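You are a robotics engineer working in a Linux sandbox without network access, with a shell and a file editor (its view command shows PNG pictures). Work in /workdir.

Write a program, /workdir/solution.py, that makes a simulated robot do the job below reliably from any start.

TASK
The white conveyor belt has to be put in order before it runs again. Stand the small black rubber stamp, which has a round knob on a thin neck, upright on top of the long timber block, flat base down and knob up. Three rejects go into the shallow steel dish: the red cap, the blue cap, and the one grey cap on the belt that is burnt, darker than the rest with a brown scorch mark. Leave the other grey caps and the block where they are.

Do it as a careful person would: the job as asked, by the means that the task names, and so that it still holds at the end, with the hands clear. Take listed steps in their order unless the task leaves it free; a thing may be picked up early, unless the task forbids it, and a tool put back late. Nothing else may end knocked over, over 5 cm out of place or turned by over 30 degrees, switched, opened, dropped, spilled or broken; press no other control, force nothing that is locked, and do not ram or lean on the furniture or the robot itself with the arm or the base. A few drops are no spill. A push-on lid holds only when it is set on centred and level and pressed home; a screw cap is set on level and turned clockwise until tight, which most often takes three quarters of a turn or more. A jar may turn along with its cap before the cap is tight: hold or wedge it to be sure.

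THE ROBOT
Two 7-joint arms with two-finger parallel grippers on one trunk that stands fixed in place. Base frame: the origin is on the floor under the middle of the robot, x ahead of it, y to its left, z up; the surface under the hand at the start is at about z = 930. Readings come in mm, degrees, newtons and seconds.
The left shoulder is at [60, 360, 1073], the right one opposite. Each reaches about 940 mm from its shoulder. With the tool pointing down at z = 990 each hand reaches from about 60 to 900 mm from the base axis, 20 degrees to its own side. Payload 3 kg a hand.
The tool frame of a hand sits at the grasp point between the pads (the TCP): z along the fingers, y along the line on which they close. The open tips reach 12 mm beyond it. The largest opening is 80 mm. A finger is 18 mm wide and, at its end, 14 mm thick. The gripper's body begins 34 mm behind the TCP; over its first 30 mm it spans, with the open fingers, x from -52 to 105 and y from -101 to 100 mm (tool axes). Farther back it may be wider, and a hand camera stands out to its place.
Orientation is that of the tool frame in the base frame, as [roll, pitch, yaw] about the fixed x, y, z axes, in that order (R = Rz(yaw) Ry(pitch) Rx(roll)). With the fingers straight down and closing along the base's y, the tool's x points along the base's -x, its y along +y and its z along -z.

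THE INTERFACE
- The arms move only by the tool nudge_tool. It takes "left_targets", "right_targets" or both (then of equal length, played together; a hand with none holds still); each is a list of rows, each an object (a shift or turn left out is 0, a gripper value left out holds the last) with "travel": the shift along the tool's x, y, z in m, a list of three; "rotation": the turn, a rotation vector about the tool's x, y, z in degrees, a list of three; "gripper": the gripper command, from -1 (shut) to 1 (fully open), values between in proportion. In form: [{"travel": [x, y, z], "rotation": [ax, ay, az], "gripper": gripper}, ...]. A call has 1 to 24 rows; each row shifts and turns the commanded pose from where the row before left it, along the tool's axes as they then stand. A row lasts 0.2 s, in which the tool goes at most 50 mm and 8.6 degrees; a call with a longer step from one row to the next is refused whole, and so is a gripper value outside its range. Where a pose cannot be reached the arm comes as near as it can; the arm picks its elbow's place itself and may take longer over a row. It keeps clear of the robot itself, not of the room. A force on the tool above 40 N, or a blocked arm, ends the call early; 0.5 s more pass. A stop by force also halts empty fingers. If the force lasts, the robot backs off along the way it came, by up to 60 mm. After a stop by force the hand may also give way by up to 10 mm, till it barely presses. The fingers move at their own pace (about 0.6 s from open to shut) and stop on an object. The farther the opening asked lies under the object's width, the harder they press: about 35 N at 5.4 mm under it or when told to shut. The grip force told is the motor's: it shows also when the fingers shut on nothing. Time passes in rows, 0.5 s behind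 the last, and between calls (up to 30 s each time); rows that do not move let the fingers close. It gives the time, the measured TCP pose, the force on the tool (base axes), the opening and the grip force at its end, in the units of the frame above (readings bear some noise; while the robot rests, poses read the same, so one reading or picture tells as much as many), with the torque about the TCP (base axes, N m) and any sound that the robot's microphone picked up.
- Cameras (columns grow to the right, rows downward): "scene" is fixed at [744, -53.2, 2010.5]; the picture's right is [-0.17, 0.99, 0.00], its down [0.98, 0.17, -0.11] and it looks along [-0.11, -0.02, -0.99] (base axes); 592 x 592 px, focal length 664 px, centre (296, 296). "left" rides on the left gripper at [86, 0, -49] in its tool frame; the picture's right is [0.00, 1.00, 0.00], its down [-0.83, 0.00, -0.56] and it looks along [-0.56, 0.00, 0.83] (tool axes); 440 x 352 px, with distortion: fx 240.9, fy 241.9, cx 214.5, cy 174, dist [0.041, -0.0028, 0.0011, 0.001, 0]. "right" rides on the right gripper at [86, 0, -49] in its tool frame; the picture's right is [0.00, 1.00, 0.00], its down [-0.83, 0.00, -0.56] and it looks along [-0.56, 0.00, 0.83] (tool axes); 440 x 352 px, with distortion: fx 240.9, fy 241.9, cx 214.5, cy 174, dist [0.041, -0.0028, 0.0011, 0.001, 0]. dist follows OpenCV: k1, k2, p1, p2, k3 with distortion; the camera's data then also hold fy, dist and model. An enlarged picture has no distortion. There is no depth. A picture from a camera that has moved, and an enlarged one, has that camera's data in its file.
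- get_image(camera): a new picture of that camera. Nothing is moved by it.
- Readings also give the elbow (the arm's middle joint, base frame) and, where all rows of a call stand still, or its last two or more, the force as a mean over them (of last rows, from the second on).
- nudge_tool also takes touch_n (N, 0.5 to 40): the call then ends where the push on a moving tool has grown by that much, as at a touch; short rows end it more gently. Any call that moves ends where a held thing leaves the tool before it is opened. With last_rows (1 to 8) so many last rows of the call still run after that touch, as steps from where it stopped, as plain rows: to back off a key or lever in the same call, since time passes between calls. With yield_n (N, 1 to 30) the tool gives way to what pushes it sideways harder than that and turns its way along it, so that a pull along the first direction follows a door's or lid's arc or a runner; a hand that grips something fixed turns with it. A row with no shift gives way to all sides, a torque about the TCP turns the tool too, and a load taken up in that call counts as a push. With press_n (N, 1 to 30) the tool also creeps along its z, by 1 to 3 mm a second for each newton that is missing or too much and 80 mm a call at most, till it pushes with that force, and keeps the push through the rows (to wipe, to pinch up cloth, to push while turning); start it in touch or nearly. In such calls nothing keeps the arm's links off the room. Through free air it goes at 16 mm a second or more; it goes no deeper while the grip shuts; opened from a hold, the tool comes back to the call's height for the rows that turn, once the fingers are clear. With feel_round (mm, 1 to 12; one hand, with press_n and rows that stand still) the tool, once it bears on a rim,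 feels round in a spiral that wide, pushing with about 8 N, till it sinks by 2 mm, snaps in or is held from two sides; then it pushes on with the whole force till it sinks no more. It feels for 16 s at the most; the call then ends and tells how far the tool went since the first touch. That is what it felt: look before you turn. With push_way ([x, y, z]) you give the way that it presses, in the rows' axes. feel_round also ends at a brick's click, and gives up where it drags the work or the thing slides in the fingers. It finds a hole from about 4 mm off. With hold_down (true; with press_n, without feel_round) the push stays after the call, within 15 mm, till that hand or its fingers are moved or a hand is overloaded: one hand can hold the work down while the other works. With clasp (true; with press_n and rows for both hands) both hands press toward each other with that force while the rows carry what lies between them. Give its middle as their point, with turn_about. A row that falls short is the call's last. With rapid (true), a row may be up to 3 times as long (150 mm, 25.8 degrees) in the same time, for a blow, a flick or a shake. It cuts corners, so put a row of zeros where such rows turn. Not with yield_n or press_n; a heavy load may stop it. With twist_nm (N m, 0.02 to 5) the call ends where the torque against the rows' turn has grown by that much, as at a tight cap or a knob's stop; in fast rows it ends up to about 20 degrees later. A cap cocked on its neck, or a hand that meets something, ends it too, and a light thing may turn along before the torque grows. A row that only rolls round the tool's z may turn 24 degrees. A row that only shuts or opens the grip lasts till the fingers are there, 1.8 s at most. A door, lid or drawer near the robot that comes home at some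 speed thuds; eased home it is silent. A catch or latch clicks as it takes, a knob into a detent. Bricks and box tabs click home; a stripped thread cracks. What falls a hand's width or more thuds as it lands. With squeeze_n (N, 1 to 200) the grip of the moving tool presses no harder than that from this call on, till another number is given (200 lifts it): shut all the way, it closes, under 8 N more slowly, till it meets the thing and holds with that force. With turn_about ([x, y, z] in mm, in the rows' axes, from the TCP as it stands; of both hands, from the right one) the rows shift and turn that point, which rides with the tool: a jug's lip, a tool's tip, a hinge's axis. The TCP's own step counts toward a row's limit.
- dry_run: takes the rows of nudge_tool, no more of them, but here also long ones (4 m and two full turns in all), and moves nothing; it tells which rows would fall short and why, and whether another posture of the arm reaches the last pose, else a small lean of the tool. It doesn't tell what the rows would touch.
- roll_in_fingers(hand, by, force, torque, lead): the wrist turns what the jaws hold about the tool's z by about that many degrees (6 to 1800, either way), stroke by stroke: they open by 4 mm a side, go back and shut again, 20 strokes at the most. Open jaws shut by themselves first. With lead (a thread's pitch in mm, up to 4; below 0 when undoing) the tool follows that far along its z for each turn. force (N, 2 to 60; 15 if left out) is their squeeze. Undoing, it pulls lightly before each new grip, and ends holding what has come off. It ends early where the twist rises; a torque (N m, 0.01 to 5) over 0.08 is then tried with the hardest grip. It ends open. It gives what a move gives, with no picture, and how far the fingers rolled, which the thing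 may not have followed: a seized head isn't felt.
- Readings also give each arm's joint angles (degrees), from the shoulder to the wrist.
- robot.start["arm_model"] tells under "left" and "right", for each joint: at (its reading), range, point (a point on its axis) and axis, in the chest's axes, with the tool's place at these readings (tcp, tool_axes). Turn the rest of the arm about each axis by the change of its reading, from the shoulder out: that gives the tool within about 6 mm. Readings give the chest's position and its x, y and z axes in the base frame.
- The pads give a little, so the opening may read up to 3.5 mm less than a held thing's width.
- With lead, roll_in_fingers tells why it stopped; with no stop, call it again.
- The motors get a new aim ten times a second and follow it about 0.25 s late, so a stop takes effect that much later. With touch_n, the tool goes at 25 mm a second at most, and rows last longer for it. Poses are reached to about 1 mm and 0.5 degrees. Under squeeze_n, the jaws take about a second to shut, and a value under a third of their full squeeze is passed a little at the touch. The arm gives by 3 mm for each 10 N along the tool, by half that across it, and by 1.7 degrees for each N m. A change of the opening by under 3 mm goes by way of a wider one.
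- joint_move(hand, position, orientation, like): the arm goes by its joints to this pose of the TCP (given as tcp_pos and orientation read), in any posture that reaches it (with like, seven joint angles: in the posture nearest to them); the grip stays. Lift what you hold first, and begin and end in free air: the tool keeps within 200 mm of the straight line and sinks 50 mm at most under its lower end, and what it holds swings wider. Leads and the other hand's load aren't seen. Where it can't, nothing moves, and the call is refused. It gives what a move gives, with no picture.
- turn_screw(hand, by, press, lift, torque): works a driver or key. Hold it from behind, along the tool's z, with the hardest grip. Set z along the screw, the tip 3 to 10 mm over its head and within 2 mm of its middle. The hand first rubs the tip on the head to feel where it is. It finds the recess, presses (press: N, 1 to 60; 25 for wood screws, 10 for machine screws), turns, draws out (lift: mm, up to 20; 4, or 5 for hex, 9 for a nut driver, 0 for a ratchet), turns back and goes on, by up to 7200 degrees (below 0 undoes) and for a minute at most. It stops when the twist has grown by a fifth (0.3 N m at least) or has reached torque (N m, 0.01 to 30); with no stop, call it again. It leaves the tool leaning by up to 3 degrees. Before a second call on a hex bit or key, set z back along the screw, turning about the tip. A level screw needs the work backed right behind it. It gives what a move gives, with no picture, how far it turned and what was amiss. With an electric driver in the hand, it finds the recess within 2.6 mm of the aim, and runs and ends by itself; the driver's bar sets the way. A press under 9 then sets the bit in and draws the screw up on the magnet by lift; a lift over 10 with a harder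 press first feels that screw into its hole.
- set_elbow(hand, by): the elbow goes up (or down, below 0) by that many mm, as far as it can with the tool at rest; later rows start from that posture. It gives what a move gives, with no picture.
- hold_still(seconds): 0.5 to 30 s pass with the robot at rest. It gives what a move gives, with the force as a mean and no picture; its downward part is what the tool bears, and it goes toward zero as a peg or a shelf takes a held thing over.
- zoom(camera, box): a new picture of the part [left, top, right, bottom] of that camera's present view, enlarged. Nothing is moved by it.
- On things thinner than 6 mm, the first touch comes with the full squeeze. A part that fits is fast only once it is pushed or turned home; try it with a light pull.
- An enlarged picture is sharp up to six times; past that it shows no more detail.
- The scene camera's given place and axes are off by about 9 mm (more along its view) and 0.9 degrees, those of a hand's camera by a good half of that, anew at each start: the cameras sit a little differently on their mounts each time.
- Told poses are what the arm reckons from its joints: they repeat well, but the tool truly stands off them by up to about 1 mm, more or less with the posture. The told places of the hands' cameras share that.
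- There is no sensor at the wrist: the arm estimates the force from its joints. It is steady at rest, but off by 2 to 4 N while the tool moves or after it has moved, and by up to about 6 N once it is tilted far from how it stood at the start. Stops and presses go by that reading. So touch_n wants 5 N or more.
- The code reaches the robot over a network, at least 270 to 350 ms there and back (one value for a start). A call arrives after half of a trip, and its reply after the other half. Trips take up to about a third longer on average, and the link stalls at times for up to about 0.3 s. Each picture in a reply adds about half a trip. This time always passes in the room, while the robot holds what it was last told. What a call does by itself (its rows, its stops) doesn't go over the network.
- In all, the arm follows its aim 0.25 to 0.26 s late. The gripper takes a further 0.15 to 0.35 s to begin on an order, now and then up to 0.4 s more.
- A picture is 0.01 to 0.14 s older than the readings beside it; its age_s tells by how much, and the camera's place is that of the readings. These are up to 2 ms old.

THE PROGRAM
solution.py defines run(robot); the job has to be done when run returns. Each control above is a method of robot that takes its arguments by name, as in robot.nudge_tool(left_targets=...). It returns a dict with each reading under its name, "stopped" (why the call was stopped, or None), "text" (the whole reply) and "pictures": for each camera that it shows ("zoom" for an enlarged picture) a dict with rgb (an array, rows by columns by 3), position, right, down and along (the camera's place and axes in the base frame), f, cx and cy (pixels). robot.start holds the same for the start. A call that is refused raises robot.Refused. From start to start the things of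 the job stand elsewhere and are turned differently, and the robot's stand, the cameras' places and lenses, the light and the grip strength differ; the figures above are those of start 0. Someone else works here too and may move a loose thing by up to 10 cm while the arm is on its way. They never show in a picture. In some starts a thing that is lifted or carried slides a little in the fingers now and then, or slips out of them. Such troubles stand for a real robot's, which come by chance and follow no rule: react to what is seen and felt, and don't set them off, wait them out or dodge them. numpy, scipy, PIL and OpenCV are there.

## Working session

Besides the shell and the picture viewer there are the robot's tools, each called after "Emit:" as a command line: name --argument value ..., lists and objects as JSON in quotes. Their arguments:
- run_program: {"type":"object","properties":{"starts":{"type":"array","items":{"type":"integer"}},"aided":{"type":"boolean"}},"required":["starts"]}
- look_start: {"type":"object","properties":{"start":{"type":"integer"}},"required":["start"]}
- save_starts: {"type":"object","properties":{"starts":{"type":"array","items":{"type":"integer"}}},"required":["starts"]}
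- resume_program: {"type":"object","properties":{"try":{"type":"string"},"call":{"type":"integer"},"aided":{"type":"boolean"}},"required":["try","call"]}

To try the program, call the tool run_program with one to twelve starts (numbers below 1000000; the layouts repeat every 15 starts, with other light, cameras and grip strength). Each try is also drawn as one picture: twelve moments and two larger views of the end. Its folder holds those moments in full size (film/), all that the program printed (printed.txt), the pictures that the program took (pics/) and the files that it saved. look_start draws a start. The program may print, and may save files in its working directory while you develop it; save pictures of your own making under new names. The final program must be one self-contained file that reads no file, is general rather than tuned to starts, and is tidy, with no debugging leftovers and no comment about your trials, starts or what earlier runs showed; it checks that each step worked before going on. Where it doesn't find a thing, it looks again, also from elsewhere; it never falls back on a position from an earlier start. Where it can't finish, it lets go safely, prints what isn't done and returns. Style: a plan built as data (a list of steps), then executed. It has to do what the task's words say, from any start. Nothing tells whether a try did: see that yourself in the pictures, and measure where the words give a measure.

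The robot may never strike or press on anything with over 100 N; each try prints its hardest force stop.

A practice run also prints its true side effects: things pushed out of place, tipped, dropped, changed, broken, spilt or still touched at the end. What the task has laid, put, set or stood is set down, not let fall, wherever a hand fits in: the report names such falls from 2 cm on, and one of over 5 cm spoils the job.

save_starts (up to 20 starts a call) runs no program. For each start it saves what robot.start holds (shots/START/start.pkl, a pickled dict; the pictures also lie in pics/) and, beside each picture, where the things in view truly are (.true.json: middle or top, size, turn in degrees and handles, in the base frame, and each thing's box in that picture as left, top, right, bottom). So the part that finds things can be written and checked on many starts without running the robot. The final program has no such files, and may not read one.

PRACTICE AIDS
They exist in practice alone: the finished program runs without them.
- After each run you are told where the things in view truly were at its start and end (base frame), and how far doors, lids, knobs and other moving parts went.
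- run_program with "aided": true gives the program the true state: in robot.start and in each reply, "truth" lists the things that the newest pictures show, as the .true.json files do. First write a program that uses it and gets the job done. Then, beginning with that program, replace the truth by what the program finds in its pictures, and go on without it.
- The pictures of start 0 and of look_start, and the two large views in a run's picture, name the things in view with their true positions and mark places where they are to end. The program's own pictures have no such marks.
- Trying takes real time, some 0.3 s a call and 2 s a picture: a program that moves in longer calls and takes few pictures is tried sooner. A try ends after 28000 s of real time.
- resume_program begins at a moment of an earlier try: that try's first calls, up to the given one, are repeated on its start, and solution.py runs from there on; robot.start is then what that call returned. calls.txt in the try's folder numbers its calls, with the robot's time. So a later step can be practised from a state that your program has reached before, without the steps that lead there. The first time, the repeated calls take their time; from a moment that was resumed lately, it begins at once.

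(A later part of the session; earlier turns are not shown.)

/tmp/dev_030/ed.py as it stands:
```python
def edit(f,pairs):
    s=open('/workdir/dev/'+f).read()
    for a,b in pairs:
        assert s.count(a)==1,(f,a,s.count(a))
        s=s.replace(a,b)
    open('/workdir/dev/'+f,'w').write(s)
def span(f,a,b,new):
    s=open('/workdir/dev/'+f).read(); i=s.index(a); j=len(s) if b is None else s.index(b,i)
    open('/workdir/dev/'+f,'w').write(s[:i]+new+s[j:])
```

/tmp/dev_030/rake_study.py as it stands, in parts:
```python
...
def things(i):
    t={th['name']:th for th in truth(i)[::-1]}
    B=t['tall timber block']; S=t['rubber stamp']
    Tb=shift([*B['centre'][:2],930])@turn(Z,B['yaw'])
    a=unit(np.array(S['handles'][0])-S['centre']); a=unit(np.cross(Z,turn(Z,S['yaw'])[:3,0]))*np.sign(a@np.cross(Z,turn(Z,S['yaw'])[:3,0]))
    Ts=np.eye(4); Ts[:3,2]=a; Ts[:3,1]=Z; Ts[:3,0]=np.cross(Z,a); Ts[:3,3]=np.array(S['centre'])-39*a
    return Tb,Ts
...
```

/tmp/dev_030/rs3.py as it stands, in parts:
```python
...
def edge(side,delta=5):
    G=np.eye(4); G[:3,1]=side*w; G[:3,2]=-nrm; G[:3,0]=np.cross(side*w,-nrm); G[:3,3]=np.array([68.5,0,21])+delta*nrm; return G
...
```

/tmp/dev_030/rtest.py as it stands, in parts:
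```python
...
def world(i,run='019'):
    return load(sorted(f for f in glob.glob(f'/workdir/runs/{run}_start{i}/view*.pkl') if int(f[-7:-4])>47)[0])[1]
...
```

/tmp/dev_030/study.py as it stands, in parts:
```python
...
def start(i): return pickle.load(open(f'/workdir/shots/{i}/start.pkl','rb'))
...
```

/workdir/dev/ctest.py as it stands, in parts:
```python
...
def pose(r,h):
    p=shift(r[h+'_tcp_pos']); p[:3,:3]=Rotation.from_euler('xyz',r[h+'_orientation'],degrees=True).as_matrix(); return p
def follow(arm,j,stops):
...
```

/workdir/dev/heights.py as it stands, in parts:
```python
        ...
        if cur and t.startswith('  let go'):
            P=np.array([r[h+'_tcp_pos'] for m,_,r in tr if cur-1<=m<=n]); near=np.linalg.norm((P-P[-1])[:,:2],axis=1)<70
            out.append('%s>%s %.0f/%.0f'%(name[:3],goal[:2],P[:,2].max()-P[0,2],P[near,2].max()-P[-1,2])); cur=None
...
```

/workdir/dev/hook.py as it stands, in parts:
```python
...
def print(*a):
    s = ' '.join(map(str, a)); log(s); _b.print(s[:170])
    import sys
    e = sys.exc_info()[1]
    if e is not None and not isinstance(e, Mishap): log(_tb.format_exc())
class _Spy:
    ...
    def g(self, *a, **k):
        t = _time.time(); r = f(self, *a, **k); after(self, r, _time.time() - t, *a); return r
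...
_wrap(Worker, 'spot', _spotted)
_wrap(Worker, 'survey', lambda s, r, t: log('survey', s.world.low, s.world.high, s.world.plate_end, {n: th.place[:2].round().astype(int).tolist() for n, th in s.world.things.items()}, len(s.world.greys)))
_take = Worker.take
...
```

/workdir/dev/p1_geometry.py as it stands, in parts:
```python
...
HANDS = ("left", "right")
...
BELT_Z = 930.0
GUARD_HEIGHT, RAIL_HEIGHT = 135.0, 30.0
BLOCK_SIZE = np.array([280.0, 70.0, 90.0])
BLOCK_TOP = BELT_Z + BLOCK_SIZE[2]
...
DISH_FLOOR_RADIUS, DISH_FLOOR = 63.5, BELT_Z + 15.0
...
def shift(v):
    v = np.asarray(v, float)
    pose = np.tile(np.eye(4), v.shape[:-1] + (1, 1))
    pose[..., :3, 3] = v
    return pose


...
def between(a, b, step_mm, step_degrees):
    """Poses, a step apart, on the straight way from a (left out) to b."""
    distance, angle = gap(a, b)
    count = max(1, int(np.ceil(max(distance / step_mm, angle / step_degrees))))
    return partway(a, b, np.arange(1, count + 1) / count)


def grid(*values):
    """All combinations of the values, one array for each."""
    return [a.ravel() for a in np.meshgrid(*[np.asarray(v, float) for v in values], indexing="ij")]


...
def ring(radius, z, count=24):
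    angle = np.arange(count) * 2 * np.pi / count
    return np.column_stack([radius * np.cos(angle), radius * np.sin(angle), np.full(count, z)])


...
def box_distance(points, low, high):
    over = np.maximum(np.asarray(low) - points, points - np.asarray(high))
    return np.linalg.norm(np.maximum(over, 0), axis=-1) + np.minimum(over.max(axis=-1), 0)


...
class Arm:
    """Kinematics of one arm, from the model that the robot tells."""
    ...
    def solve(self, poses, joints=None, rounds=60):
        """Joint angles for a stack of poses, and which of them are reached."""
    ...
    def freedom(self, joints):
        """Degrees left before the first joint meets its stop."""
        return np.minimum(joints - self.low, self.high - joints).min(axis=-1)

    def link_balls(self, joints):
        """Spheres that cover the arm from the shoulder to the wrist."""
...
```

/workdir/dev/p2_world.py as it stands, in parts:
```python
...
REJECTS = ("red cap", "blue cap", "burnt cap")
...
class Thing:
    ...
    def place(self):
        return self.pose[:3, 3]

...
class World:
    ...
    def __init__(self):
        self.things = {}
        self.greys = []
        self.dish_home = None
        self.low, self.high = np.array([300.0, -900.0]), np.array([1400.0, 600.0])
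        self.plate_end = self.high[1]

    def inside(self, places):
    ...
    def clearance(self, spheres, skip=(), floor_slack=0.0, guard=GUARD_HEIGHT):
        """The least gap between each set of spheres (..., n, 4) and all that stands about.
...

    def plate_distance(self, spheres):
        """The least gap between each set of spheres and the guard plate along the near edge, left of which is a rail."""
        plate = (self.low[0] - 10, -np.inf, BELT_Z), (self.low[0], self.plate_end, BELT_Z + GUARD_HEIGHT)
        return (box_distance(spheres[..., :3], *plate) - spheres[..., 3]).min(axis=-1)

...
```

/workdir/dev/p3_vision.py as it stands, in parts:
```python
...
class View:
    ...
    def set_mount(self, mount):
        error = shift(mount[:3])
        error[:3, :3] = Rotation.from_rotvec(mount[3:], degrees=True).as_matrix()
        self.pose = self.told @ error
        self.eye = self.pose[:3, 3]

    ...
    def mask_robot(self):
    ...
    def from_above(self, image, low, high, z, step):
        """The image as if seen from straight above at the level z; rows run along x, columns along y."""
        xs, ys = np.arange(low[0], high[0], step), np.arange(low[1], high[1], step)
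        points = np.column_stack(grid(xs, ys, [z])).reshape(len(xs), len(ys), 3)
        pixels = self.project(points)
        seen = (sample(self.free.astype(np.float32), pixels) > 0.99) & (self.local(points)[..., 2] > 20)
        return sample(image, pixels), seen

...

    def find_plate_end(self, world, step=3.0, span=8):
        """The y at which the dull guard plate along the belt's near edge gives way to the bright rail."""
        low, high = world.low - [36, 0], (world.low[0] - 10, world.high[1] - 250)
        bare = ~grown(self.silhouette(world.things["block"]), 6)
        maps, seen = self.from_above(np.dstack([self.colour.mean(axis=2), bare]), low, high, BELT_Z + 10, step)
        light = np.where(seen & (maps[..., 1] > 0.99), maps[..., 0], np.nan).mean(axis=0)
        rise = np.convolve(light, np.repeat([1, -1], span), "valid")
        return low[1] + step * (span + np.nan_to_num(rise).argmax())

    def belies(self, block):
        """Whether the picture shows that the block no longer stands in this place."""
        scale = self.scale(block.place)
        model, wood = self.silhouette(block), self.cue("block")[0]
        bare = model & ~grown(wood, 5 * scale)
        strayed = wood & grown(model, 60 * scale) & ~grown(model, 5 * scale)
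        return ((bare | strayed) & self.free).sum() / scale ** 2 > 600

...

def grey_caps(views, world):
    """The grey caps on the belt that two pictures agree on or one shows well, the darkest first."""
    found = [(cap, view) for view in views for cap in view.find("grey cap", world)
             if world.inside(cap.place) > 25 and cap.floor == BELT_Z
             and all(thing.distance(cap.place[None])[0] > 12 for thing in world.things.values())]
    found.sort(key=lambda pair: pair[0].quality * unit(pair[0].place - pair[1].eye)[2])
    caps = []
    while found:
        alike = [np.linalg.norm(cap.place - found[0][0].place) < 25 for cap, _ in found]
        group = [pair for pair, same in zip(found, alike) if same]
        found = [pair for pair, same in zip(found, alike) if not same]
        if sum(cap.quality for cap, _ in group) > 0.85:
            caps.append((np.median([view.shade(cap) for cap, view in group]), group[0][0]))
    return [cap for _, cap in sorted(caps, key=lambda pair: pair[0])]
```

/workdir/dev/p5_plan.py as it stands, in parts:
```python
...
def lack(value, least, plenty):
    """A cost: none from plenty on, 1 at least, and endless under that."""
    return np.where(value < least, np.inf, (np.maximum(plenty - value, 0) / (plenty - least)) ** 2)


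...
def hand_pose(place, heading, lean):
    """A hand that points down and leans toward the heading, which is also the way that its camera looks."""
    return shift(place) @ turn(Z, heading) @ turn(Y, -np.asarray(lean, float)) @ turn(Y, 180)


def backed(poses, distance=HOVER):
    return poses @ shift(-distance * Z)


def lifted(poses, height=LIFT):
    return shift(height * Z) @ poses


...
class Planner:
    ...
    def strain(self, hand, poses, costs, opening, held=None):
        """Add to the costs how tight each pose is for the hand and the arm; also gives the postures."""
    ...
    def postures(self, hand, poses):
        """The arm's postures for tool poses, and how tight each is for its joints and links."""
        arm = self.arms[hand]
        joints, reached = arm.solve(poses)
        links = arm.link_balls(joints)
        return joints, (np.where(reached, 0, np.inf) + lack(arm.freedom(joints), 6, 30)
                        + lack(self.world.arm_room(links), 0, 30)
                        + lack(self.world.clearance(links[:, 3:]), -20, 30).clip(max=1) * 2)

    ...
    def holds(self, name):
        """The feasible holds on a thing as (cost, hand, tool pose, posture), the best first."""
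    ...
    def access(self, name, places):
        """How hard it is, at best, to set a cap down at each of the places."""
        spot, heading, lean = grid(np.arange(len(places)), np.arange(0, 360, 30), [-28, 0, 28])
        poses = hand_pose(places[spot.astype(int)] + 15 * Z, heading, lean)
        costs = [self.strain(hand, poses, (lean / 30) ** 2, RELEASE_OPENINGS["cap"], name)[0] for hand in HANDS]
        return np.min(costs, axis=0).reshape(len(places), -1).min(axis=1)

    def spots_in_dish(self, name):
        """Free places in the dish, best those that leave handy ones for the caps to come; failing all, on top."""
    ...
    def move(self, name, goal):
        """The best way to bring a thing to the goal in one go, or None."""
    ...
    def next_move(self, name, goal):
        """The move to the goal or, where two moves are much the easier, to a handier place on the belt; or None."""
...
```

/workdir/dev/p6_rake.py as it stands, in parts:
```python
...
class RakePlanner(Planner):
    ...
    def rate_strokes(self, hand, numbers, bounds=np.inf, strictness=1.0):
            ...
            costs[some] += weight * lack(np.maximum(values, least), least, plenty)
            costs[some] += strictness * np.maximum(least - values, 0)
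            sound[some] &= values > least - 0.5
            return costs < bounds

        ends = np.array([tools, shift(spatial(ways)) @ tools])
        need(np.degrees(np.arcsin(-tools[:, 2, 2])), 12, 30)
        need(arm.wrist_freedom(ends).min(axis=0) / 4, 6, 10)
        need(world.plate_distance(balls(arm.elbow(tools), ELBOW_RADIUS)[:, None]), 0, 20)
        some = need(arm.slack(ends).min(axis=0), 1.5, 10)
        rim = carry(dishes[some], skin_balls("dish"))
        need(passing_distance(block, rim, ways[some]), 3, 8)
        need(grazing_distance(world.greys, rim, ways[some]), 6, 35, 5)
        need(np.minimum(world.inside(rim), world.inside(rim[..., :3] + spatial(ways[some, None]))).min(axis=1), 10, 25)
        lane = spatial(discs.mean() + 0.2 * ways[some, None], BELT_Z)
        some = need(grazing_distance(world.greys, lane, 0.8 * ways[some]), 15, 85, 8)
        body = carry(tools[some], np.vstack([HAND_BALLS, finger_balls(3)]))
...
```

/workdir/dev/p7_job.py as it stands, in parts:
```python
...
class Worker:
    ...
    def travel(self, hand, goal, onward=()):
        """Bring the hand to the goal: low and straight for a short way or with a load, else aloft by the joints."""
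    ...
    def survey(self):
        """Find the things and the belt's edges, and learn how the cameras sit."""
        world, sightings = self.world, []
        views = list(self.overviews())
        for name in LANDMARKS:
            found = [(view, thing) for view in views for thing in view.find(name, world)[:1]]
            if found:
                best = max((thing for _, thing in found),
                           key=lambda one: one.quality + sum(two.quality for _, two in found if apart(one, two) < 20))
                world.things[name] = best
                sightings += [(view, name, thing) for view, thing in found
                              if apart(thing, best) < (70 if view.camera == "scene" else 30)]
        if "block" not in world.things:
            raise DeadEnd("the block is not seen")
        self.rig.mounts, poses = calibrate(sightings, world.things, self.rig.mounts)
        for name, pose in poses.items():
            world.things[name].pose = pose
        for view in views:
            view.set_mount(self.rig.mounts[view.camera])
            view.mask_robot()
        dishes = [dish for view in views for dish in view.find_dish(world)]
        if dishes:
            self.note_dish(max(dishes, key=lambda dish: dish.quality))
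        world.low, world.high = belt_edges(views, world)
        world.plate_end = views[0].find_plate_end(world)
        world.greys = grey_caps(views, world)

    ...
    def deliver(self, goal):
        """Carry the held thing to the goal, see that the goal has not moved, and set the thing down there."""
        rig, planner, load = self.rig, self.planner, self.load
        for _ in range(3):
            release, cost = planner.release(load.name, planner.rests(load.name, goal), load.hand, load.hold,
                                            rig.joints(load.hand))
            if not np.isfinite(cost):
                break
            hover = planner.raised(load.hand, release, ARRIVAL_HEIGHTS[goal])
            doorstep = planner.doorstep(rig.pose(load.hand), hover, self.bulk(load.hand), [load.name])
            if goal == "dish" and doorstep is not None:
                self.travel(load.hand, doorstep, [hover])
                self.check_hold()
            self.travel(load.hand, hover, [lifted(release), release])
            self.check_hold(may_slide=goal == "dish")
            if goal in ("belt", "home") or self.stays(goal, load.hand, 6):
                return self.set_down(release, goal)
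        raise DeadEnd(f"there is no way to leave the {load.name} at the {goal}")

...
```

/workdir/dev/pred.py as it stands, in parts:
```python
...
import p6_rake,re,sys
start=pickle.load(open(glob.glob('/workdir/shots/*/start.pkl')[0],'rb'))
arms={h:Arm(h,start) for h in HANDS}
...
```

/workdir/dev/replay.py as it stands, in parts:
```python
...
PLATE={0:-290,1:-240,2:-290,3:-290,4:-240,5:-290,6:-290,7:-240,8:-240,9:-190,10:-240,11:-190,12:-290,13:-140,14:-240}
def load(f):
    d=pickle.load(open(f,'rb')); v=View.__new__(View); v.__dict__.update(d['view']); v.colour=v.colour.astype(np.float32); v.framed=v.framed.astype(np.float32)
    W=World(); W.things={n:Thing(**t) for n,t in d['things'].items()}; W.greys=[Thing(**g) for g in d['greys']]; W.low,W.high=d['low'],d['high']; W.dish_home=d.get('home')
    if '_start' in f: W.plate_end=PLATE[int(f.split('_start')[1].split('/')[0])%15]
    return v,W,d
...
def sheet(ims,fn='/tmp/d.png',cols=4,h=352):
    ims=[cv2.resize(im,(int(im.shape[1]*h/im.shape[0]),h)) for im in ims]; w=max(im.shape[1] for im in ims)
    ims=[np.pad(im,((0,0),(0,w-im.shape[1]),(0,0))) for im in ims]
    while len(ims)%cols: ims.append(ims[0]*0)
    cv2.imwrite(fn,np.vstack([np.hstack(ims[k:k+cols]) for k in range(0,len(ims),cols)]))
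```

View /tmp/d.png

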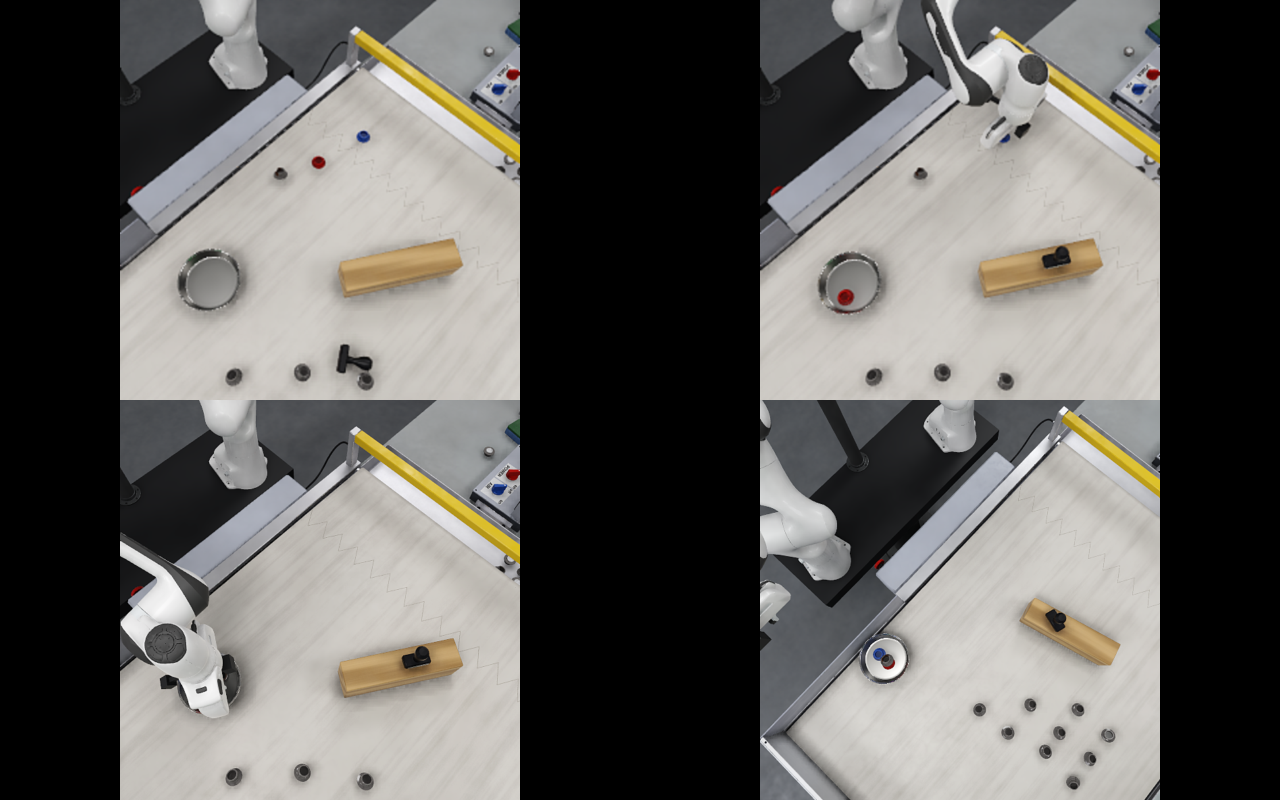

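```bash
cd /workdir/dev; cat > /tmp/b1.py <<'E'
from replay import *
st=pickle.load(open(sorted(glob.glob('/workdir/shots/*/start.pkl'))[0],'rb'))
arms={h:Arm(h,st) for h in HANDS}
a=arms['left']; print(a.low,a.high)
tr={n:r for n,nm,r in pickle.load(open('/workdir/runs/031_start205/trace.pkl','rb'))}
def pose(r,h='left'):
    p=shift(r[h+'_tcp_pos']); p[:3,:3]=Rotation.from_euler('xyz',r[h+'_orientation'],degrees=True).as_matrix(); return p
_,W,dd=load('/workdir/runs/031_start205/view302.pkl'); print(W.low,W.high)
J=np.array(tr[297]['left_joint angles']); prev=pose(tr[297])
for n in (299,300,301,303,304,306):
    p=pose(tr[n])
    for q in between(prev,p,60,15): J=a.solve(q[None],J,15)[0][0]
    prev=p
    real=np.array(tr[n]['left_joint angles']); L=a.link_balls(real[None])[0]; k=(L[:,1]+L[:,3]).argmax()
    print(n,'real',real.round(),'track',J.round(),'seed',a.solve(p[None])[0][0].round(),L[k].round(),'full guard %.0f'%W.clearance(L[None,3:])[0])
print(a.link_balls(np.array(tr[306]['left_joint angles'])[None])[0].round())
ims=[]
for f in sorted(glob.glob('/workdir/runs/031_start205/view*.pkl'))[:6]:
    v,_,_=load(f); v.set_mount(dd['mounts'][v.camera])
    for z in (1040,1080):
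        im,seen=v.from_above(v.colour,np.array([340.,460]),np.array([740.,660]),z,1.0)
        im=np.clip(im[:,:,::-1]*215,0,255).astype(np.uint8).copy()
        for y in range(460,660,20): cv2.line(im,(y-460,380),(y-460,399),(0,0,255),1)
        for x in range(340,740,20): cv2.line(im,(0,x-340),(10,x-340),(0,0,255),1)
        cv2.putText(im,'%s %d'%(v.camera,z),(15,15),0,0.45,(0,255,0)); ims.append(im)
sheet(ims,cols=6,h=400)
E
./py /tmp/b1.py
```

```text
[-164.  -99. -164.    6. -164.  -33. -209.] [164.  99. 164. 174. 164. 179. 119.]
[  425. -1000.] [1502.  599.]
299 real [25. 47.  3. 55.  3. 77. 11.] track [25. 47.  3. 55.  3. 77. 11.] seed [26. 47.  1. 55.  4. 77. 11.] [  60.  360. 1073.   66.] full guard 94
300 real [ -4.  22.  24. 106.  33.  11. -40.] track [ -4.  22.  24. 107.  33.  11. -40.] seed [  3.  22.  16. 106.  40.  13. -45.] [ 266.  384. 1330.   66.] full guard 49
301 real [ -22.   82.   87.   64.   18.   -4. -100.] track [ -22.   82.   87.   64.   20.   -4. -101.] seed [ -19.   74.   78.   58.   57.    2. -127.] [ 351.  475. 1115.   66.] full guard -64
303 real [ -22.   86.   89.   64.   16.   -4. -102.] track [ -22.   85.   89.   64.   18.   -4. -104.] seed [ -20.   78.   82.   59.   55.    1. -130.] [ 352.  477. 1097.   66.] full guard -80
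304 real [ -22.   87.   90.   65.   15.   -4. -103.] track [ -22.   87.   90.   65.   18.   -4. -105.] seed [ -20.   79.   83.   59.   53.    1. -131.] [ 353.  478. 1090.   66.] full guard -87
306 real [ -29.   88.   92.   76.   15.   -8. -104.] track [ -29.   88.   92.   75.   18.   -8. -106.] seed [ -28.   82.   91.   69.   56.   -4. -140.] [ 336.  514. 1084.   66.] full guard -90
[[  60.  360. 1073.   66.]
 [ 129.  398. 1076.   66.]
 [ 198.  437. 1078.   66.]
 [ 267.  475. 1081.   66.]
 [ 336.  514. 1084.   66.]
 [ 374.  442. 1131.   66.]
 [ 378.  441. 1041.   66.]
 [ 521.  408. 1093.   60.]
 [ 480.  452. 1090.   60.]
 [ 439.  495. 1088.   60.]
 [ 708.  230. 1161.   64.]
 [ 699.  219. 1102.   64.]
 [ 691.  208. 1044.   64.]
 [ 664.  277. 1158.   64.]
 [ 655.  266. 1100.   64.]
 [ 646.  255. 1042.   64.]
 [ 619.  325. 1156.   64.]
 [ 610.  313. 1097.   64.]
 [ 602.  302. 1039.   64.]
 [ 574.  372. 1153.   64.]
 [ 566.  361. 1095.   64.]
 [ 557.  350. 1037.   64.]]
```

View /tmp/d.png

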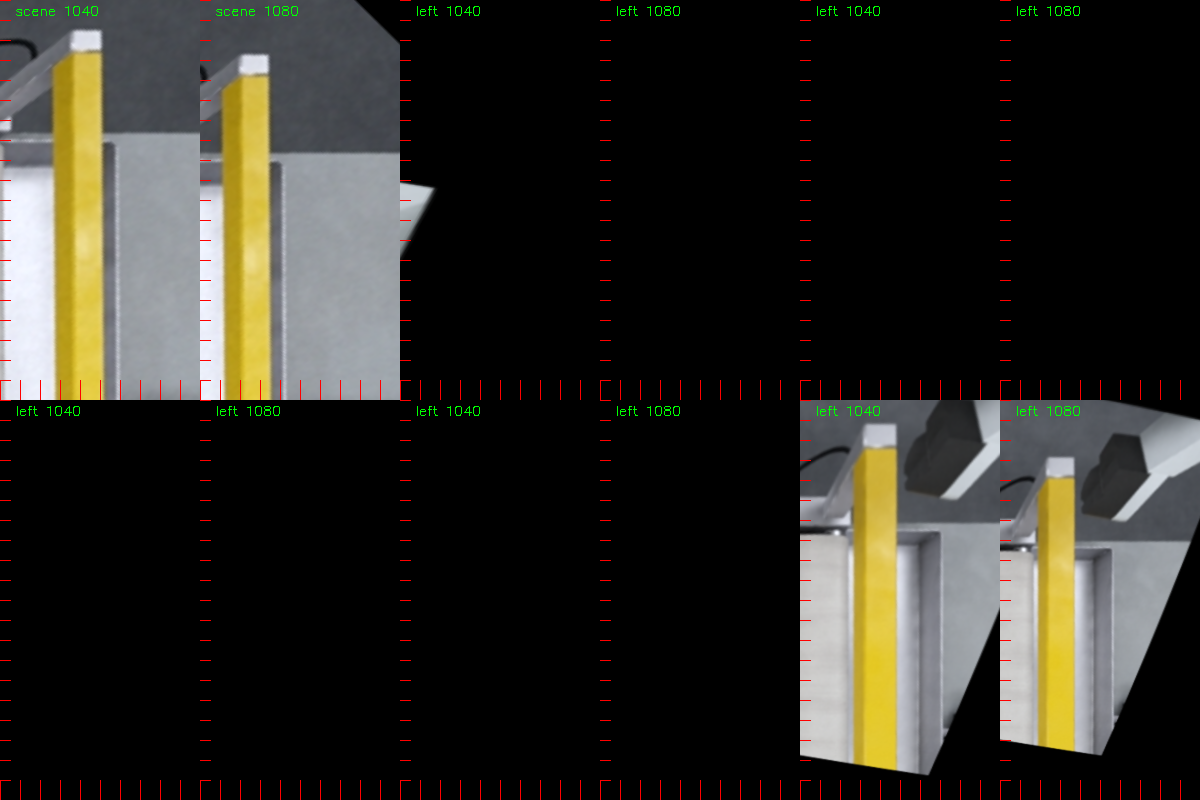

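```bash
cd /workdir/dev; python3 - <<'E'
from ed import *
span('p3_vision.py','    def find_plate_end(','    def belies(','')
edit('p3_vision.py',[
("""def grey_caps(views, world):""","""def guard_bar(views, world, step=3.0):
    \"\"\"The y at which the yellow bar across the belt's left end begins; where none is seen, that of the end itself.\"\"\"
    low, high = (world.low[0], world.high[1] - 300), (world.low[0] + 400, world.high[1] + 30)
    found = []
    for view in views:
        red, green, blue = np.moveaxis(view.colour, 2, 0)
        yellow = ((green > 0.3) & (green > 0.7 * red) & (blue < 0.45 * green)).astype(np.float32)
        yellow, seen = view.from_above(yellow, low, high, BELT_Z + GUARD_HEIGHT - 15, step)
        found += list(low[1] + step * np.flatnonzero(step * (yellow * seen).sum(axis=0) > 80)[:1])
    return np.median(found) if found else world.high[1]


def grey_caps(views, world):""")])
E
cat > /tmp/gq.py <<'E'
from replay import *
import sys
errs=[]
for d in sorted(glob.glob('/workdir/runs/0*'))[int(sys.argv[1])::2]:
    vs=sorted(glob.glob(d+'/view*.pkl'))
    if len(vs)<15 or '028_' in d: continue
    s=int(d.split('start')[1])
    try:
        _,W,dl=load(vs[12]); views=[load(f)[0] for f in vs[:11]]
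    except Exception as e: continue
    for v in views: v.set_mount(dl['mounts'][v.camera]); v.mask_robot()
    each=[round(guard_bar([v],W)-PLATE[s%15]) for v in views]; h=round(W.high[1]-PLATE[s%15])
    print(s%15,s,round(guard_bar(views,W)-PLATE[s%15]),'high',h,[e for e in each if e!=h])
E
export OMP_NUM_THREADS=1; (./py /tmp/gq.py 0 > /tmp/a.txt 2>&1 &  ./py /tmp/gq.py 1 > /tmp/b.txt 2>&1; wait); cat /tmp/a.txt /tmp/b.txt | sort -n | awk '{printf "%s | ", $0; if (NR%3==0) print ""}'
```

```text
                                ~~^^^^^^^^^^ |                                 ~~^^^^^^^^^^ |     for v in views: v.set_mount(dl['mounts'][v.camera]); v.mask_robot() | 
    for v in views: v.set_mount(dl['mounts'][v.camera]); v.mask_robot() |   File "/tmp/gq.py", line 11, in <module> |   File "/tmp/gq.py", line 11, in <module> | 
KeyError: 'mounts' | KeyError: 'mounts' | Traceback (most recent call last): | 
Traceback (most recent call last): | 
```

```bash
cd /workdir/dev; sed -i "s/    except Exception as e: continue/    except Exception as e: continue\n    if 'mounts' not in dl: continue/" /tmp/gq.py; export OMP_NUM_THREADS=1; (./py /tmp/gq.py 0 > /tmp/a.txt 2>&1 &  ./py /tmp/gq.py 1 > /tmp/b.txt 2>&1; wait); cat /tmp/a.txt /tmp/b.txt | sort -n | awk '{printf "%s | ", $0; if (NR%3==0) print ""}'
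```

```text
0 0 754 high 784 [754] | 0 105 754 high 790 [754] | 0 150 751 high 784 [751] | 
0 165 751 high 784 [751] | 0 180 751 high 784 [751] | 0 30 750 high 799 [748, 751] | 
1 106 752 high 824 [752, 752] | 1 136 754 high 845 [755, 752] | 1 151 750 high 851 [749, 752] | 
1 181 750 high 833 [749, 752] | 1 196 750 high 821 [749, 752] | 1 211 750 high 818 [749, 752] | 
1 31 752 high 797 [752] | 1 31 752 high 797 [752] | 1 46 752 high 848 [752, 752] | 
1 46 752 high 848 [752, 752] | 1 61 754 high 797 [755, 752] | 1 76 750 high 854 [749, 752] | 
1 91 749 high 797 [749] | 2 107 751 high 799 [751, 751] | 2 137 751 high 901 [748, 754] | 
2 152 754 high 793 [754] | 2 167 754 high 790 [754] | 2 182 751 high 787 [751] | 
2 197 751 high 898 [748, 754] | 2 32 754 high 796 [754] | 3 108 751 high 784 [751] | 
3 138 751 high 781 [751] | 3 168 751 high 778 [751] | 3 183 754 high 790 [754] | 
3 3 751 high 790 [751] | 3 33 751 high 781 [751] | 4 109 752 high 794 [752] | 
4 154 752 high 794 [752] | 4 169 749 high 791 [749] | 4 184 749 high 794 [749] | 
4 199 749 high 830 [749, 749] | 4 34 752 high 791 [752] | 5 110 751 high 805 [751] | 
5 140 751 high 898 [748, 754] | 5 155 754 high 802 [754, 754] | 5 185 752 high 784 [754, 751] | 
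5 200 790 high 1090 [790] | 5 215 752 high 823 [754, 751] | 5 35 751 high 799 [751, 751] | 
5 35 751 high 799 [751, 751] | 5 50 751 high 901 [748, 754] | 5 50 751 high 901 [748, 754] | 
5 65 751 high 796 [751] | 5 80 751 high 796 [751] | 5 80 751 high 796 [751] | 
5 95 752 high 817 [751, 754] | 6 111 750 high 811 [748, 751] | 6 141 752 high 808 [751, 754] | 
6 156 752 high 814 [751, 754] | 6 171 750 high 808 [748, 751] | 6 186 752 high 901 [751, 754] | 
6 36 752 high 829 [751, 754] | 7 112 752 high 794 [752] | 7 142 754 high 815 [755, 752] | 
7 172 749 high 851 [749, 749] | 7 187 754 high 797 [755, 752] | 7 37 750 high 809 [752, 749] | 
7 7 752 high 809 [755, 749] | 8 143 752 high 854 [752, 752] | 8 158 752 high 824 [752, 752] | 
8 173 750 high 827 [749, 752] | 8 188 752 high 794 [752] | 8 38 752 high 797 [752] | 
9 144 750 high 816 [750] | 9 159 750 high 816 [750] | 9 174 750 high 816 [750] | 
9 189 752 high 819 [753, 750] | 10 100 752 high 794 [752] | 10 115 752 high 800 [752, 752] | 
10 130 754 high 803 [755, 752] | 10 145 752 high 818 [752, 752] | 10 160 752 high 797 [752] | 
10 190 752 high 794 [752, 752] | 10 205 750 high 839 [749, 752] | 10 220 752 high 800 [752, 752] | 
10 235 749 high 833 [749, 749] | 10 40 754 high 797 [755, 752] | 10 40 754 high 797 [755, 752] | 
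10 55 750 high 824 [752, 749] | 10 70 752 high 794 [752] | 10 85 752 high 827 [752, 752] | 
10 85 752 high 827 [752, 752] | 11 146 750 high 816 [750] | 11 161 750 high 828 [750, 750] | 
11 176 750 high 819 [750] | 11 191 752 high 849 [753, 750] | 12 12 754 high 796 [754, 754] | 
12 162 750 high 901 [748, 751] | 12 177 751 high 796 [751, 751] | 12 192 752 high 799 [751, 754] | 
13 118 748 high 844 [748] | 13 148 748 high 844 [748] | 13 163 748 high 838 [748] | 
13 178 748 high 841 [748] | 13 193 748 high 841 [748] | 13 208 748 high 841 [748] | 
13 43 748 high 841 [748] | 13 43 748 high 841 [748] | 13 58 751 high 841 [751] | 
14 149 754 high 794 [755, 752] | 14 179 752 high 794 [752] | 14 44 754 high 800 [755, 752] | 
```

```bash
cd /workdir/dev; python3 - <<'E'
from ed import *
edit('p1_geometry.py',[("GUARD_HEIGHT, RAIL_HEIGHT = 135.0, 30.0\n","GUARD_HEIGHT, RAIL_HEIGHT, RAIL_LENGTH = 135.0, 30.0, 745.0\n")])
edit('p2_world.py',[("        self.plate_end = self.high[1]\n","")])
span('p2_world.py','    def plate_distance(',None,'''    def guard_distance(self, spheres):
        """The least gap from each set of spheres to the bar over the left end, and to the plate beyond the rail."""
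        near, left, top = self.low[0], self.high[1], BELT_Z + GUARD_HEIGHT
        guards = (((near - 50, left, BELT_Z), (np.inf, left + 35, top)),
                  ((near - 10, -np.inf, BELT_Z), (near, left - RAIL_LENGTH, top)))
        return np.min([box_distance(spheres[..., :3], *guard) - spheres[..., 3] for guard in guards], axis=(0, -1))

    def arm_room(self, links):
        """The clearance of an arm's links, which may pass low over the rail along the belt's near edge."""
        return np.minimum(self.clearance(links, guard=RAIL_HEIGHT), self.guard_distance(links))
''')
edit('p3_vision.py',[("    low, high = (world.low[0], world.high[1] - 300), (world.low[0] + 400, world.high[1] + 30)\n    found = []\n","    low, high, found = (world.low[0], 0.0), (world.low[0] + 400, world.high[1] + 30), []\n")])
edit('p6_rake.py',[("world.plate_distance(","world.guard_distance(")])
edit('p7_job.py',[("        world.plate_end = views[0].find_plate_end(world)\n","        world.high[1] = guard_bar(views, world)\n"),
("self.travel(load.hand, hover, [lifted(release), release])","self.travel(load.hand, hover, [lifted(release), release, backed(release)])")])
edit('p5_plan.py',[("""        links = arm.link_balls(joints)
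        return joints, (np.where(reached, 0, np.inf) + lack(arm.freedom(joints), 6, 30)
                        + lack(self.world.arm_room(links), 0, 30)
""","""        links, withdrawn = arm.link_balls(joints), arm.link_balls(arm.solve(backed(poses), joints, 15)[0])
        return joints, (np.where(reached, 0, np.inf) + lack(arm.freedom(joints), 6, 30)
                        + lack(np.minimum(self.world.arm_room(links), self.world.arm_room(withdrawn)), 0, 30)
""")])
edit('replay.py',[("W.plate_end=PLATE[int(f.split('_start')[1].split('/')[0])%15]","W.high=np.array([W.high[0],751+PLATE[int(f.split('_start')[1].split('/')[0])%15]])")])
edit('hook.py',[(" s.world.plate_end,","")])
E
cat > /tmp/l2.py <<'E'
from replay import *
import sys
st=pickle.load(open(sorted(glob.glob('/workdir/shots/*/start.pkl'))[0],'rb'))
arms={h:Arm(h,st) for h in HANDS}
_,W,dd=load('/workdir/runs/031_start197/view078.pkl'); print(W.low,W.high,W.things['dish'].place)
P=RakePlanner(arms,W)
middle=np.r_[W.things['dish'].place[:2],DISH_FLOOR]
places=middle+np.vstack([ring(33,0,12),ring(20,0,6)])
print(P.access('red cap',places).round(1))
r=P.spots_in_dish('red cap'); print(r[1][::18].round(1))
# what limits
spot,heading,lean=grid(np.arange(len(places)),np.arange(0,360,10),np.arange(-42,43,7))
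poses=hand_pose(places[spot.astype(int)]+13*Z,heading,lean)
c,j=P.strain('right',poses,(lean/30)**2,48.,'red cap')
for k in range(len(places)):
    m=(spot==k)&np.isfinite(c); b=np.where(spot==k,c,np.inf).argmin()
    print(k,(places[k]-middle)[:2].round(),m.sum(),'best %.1f'%c[b],heading[b],lean[b],'leans',sorted(set(lean[m].astype(int).tolist())))
print([(round(c,1),h,round(float(np.degrees(np.arcsin(g[2,0]))))) for c,h,g,j in P.holds('red cap')])
for goal in ('dish','belt'):
    m=P.move('red cap',goal); print(goal,m.hand,m.cost,m.rest[:3,3])
th=W.things['red cap']; W.things['red cap']=replace(th,pose=m.rest); m=P.move('red cap','dish'); print(m.cost,m.rest[:3,3]-middle)
E
time ./py /tmp/l2.py
```

```text
[ 425. -823.] [1502.  461.] [ 497.3 -459.5  930. ]
[0.9 inf inf inf inf inf inf inf inf inf inf 0.6 0.3 1.7 2.8 inf 3.  1.8]
[ 8.   8.   8.   0.5  0.5  8.   8.   8.   0.   0.3  8.   8.   8.7  8.7  8.7  8.7  8.7  8.7 12.  12.  12.  12.  12.  12. ]
0 [33.  0.] 18 best 1.1 180.0 0.0 leans [-21, -14, -7, 0, 7, 14, 21]
1 [29. 16.] 7 best 2.6 30.0 -14.0 leans [-21, -14, -7, 0]
2 [17. 29.] 2 best 4.9 50.0 -14.0 leans [-14, -7]
3 [ 0. 33.] 0 best inf 0.0 -42.0 leans []
4 [-16.  29.] 0 best inf 0.0 -42.0 leans []
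5 [-29.  16.] 0 best inf 0.0 -42.0 leans []
6 [-33.   0.] 0 best inf 0.0 -42.0 leans []
7 [-29. -16.] 0 best inf 0.0 -42.0 leans []
8 [-16. -29.] 0 best inf 0.0 -42.0 leans []
9 [  0. -33.] 0 best inf 0.0 -42.0 leans []
10 [ 17. -29.] 4 best 4.9 130.0 14.0 leans [-14, -7, 7, 14]
11 [ 29. -16.] 22 best 0.8 150.0 0.0 leans [-21, -14, -7, 0, 7, 14, 21]
12 [20.  0.] 71 best 0.2 170.0 0.0 leans [-28, -21, -14, -7, 0, 7, 14, 21, 28, 35]
13 [10. 17.] 35 best 1.9 170.0 0.0 leans [-28, -21, -14, -7, 0, 7, 14, 21, 28]
14 [-10.  17.] 27 best 1.4 160.0 7.0 leans [-35, 0, 7, 14, 21, 28, 35]
15 [-20.   0.] 8 best 1.6 170.0 14.0 leans [7, 14]
16 [-10. -17.] 24 best 2.1 180.0 7.0 leans [-35, 0, 7, 14, 21, 28, 35]
17 [ 10. -17.] 38 best 1.1 160.0 0.0 leans [-28, -21, -14, -7, 0, 7, 14, 21, 28, 35]
[(np.float64(0.0), 'left', 0), (np.float64(0.0), 'right', 0), (np.float64(0.1), 'right', -7), (np.float64(0.1), 'left', 7), (np.float64(0.1), 'right', 7), (np.float64(0.1), 'left', -7), (np.float64(0.4), 'right', -14), (np.float64(0.6), 'left', 14), (np.float64(0.7), 'left', -14), (np.float64(0.8), 'right', 14), (np.float64(0.9), 'right', -21), (np.float64(1.0), 'left', 21), (np.float64(1.6), 'left', -21), (np.float64(1.8), 'left', 28), (np.float64(1.9), 'right', 21), (np.float64(2.2), 'right', -28), (np.float64(2.8), 'left', 35), (np.float64(3.1), 'right', 28), (np.float64(3.5), 'left', -28), (np.float64(3.6), 'right', 35), (np.float64(3.7), 'right', 42), (np.float64(4.4), 'left', 42)]
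dish right 9.86576949597802 [ 525.9 -476.   956.3]
belt right 0.05133451775566042 [570.   -0.  941.3]
8.827426766619402 [ 28.6 -16.5  11.3]
real	0m5.348s
user	0m4.484s
sys	0m0.359s
```

```bash
cd /workdir/dev; cat > /tmp/l3.py <<'E'
from replay import *
import sys
st=pickle.load(open(sorted(glob.glob('/workdir/shots/*/start.pkl'))[0],'rb'))
arms={h:Arm(h,st) for h in HANDS}
for off in map(float,sys.argv[1:]):
    _,W,dd=load('/workdir/runs/031_start197/view078.pkl')
    W.things['dish'].pose[0,3]=W.low[0]+off
    P=RakePlanner(arms,W); out=[]
    for n in REJECTS:
        m=P.next_move(n,'dish')
        if m.goal=='belt':
            W.things[n]=replace(W.things[n],pose=m.rest); m=P.next_move(n,'dish'); out.append('relay')
        W.things[n]=replace(W.things[n],pose=m.rest,floor=DISH_FLOOR); out.append('%.1f %s'%(m.cost,(m.rest[:3,3]-W.things['dish'].place).round()))
    print(off,out,flush=True)
E
export OMP_NUM_THREADS=1; (./py /tmp/l3.py 72 76 80 85 90  > /tmp/a.txt 2>&1 &  ./py /tmp/l3.py 95 100 105 110 120 > /tmp/b.txt 2>&1; wait); cat /tmp/a.txt /tmp/b.txt; grep -h "spot dish" ../runs/03*/log.txt | head -0; for d in ../runs/030_start18[0-9] ../runs/030_start19[01] ../runs/031_start19[23]; do grep -h "spot dish" $d/log.txt | head -1 | cut -c1-60; done
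```

```text
72.0 ['9.9 [ 29. -17.  26.]', '11.4 [-10.  17.  26.]', '13.8 [-10.  17.  49.]']
76.0 ['5.7 [16. 29. 26.]', '4.2 [-20.   0.  26.]', '2.2 [ 29. -16.  26.]']
80.0 ['3.5 [16. 29. 26.]', '4.1 [-20.   0.  26.]', '2.2 [ 29. -16.  26.]']
85.0 ['2.6 [16. 29. 26.]', '4.1 [-20.   0.  26.]', '2.1 [ 29. -16.  26.]']
90.0 ['2.1 [ 16. -29.  26.]', '3.4 [-20.  -0.  26.]', '2.2 [29. 16. 26.]']
95.0 ['1.4 [ 16. -29.  26.]', '3.4 [-20.  -0.  26.]', '1.9 [16. 29. 26.]']
100.0 ['1.4 [ 16. -29.  26.]', '3.4 [-20.  -0.  26.]', '1.4 [16. 29. 26.]']
105.0 ['1.1 [ 16. -29.  26.]', '3.3 [10. 17. 26.]', '3.0 [-33.  -0.  26.]']
110.0 ['1.1 [ 16. -29.  26.]', '3.2 [10. 17. 26.]', '3.0 [-33.  -0.  26.]']
120.0 ['1.0 [ 16. -29.  26.]', '3.1 [ 0. 33. 26.]', '3.3 [-29. -16.  26.]']
87:   spot dish right [ 472 -368  930] flat 0.63 yaw 0
73:   spot dish left [ 718 -201  930] flat 0.87 yaw 0
111:   spot dish right [ 501 -458  930] flat 0.64 yaw 0
104:   spot dish right [ 511 -337  930] flat 0.68 yaw 0
85:   spot dish right [ 626 -444  930] flat 0.90 yaw 0
54:   spot dish left [ 599 -374  930] flat 0.88 yaw 0
87:   spot dish right [ 759 -489  930] flat 0.69 yaw 0
85:   spot dish right [ 682 -359  930] flat 0.66 yaw 0
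107:   spot dish right [ 717 -342  930] flat 0.64 yaw 0
83:   spot dish right [ 539 -228  930] flat 0.72 yaw 0
74:   spot dish left [ 620 -223  930] flat 0.80 yaw 0
81:   spot dish left [537 -69 930] flat 0.82 yaw 0
84:   spot dish right [ 477 -407  930] flat 0.68 yaw 0
53:   spot dish left [ 513 -179  930] flat 0.80 yaw 0
```

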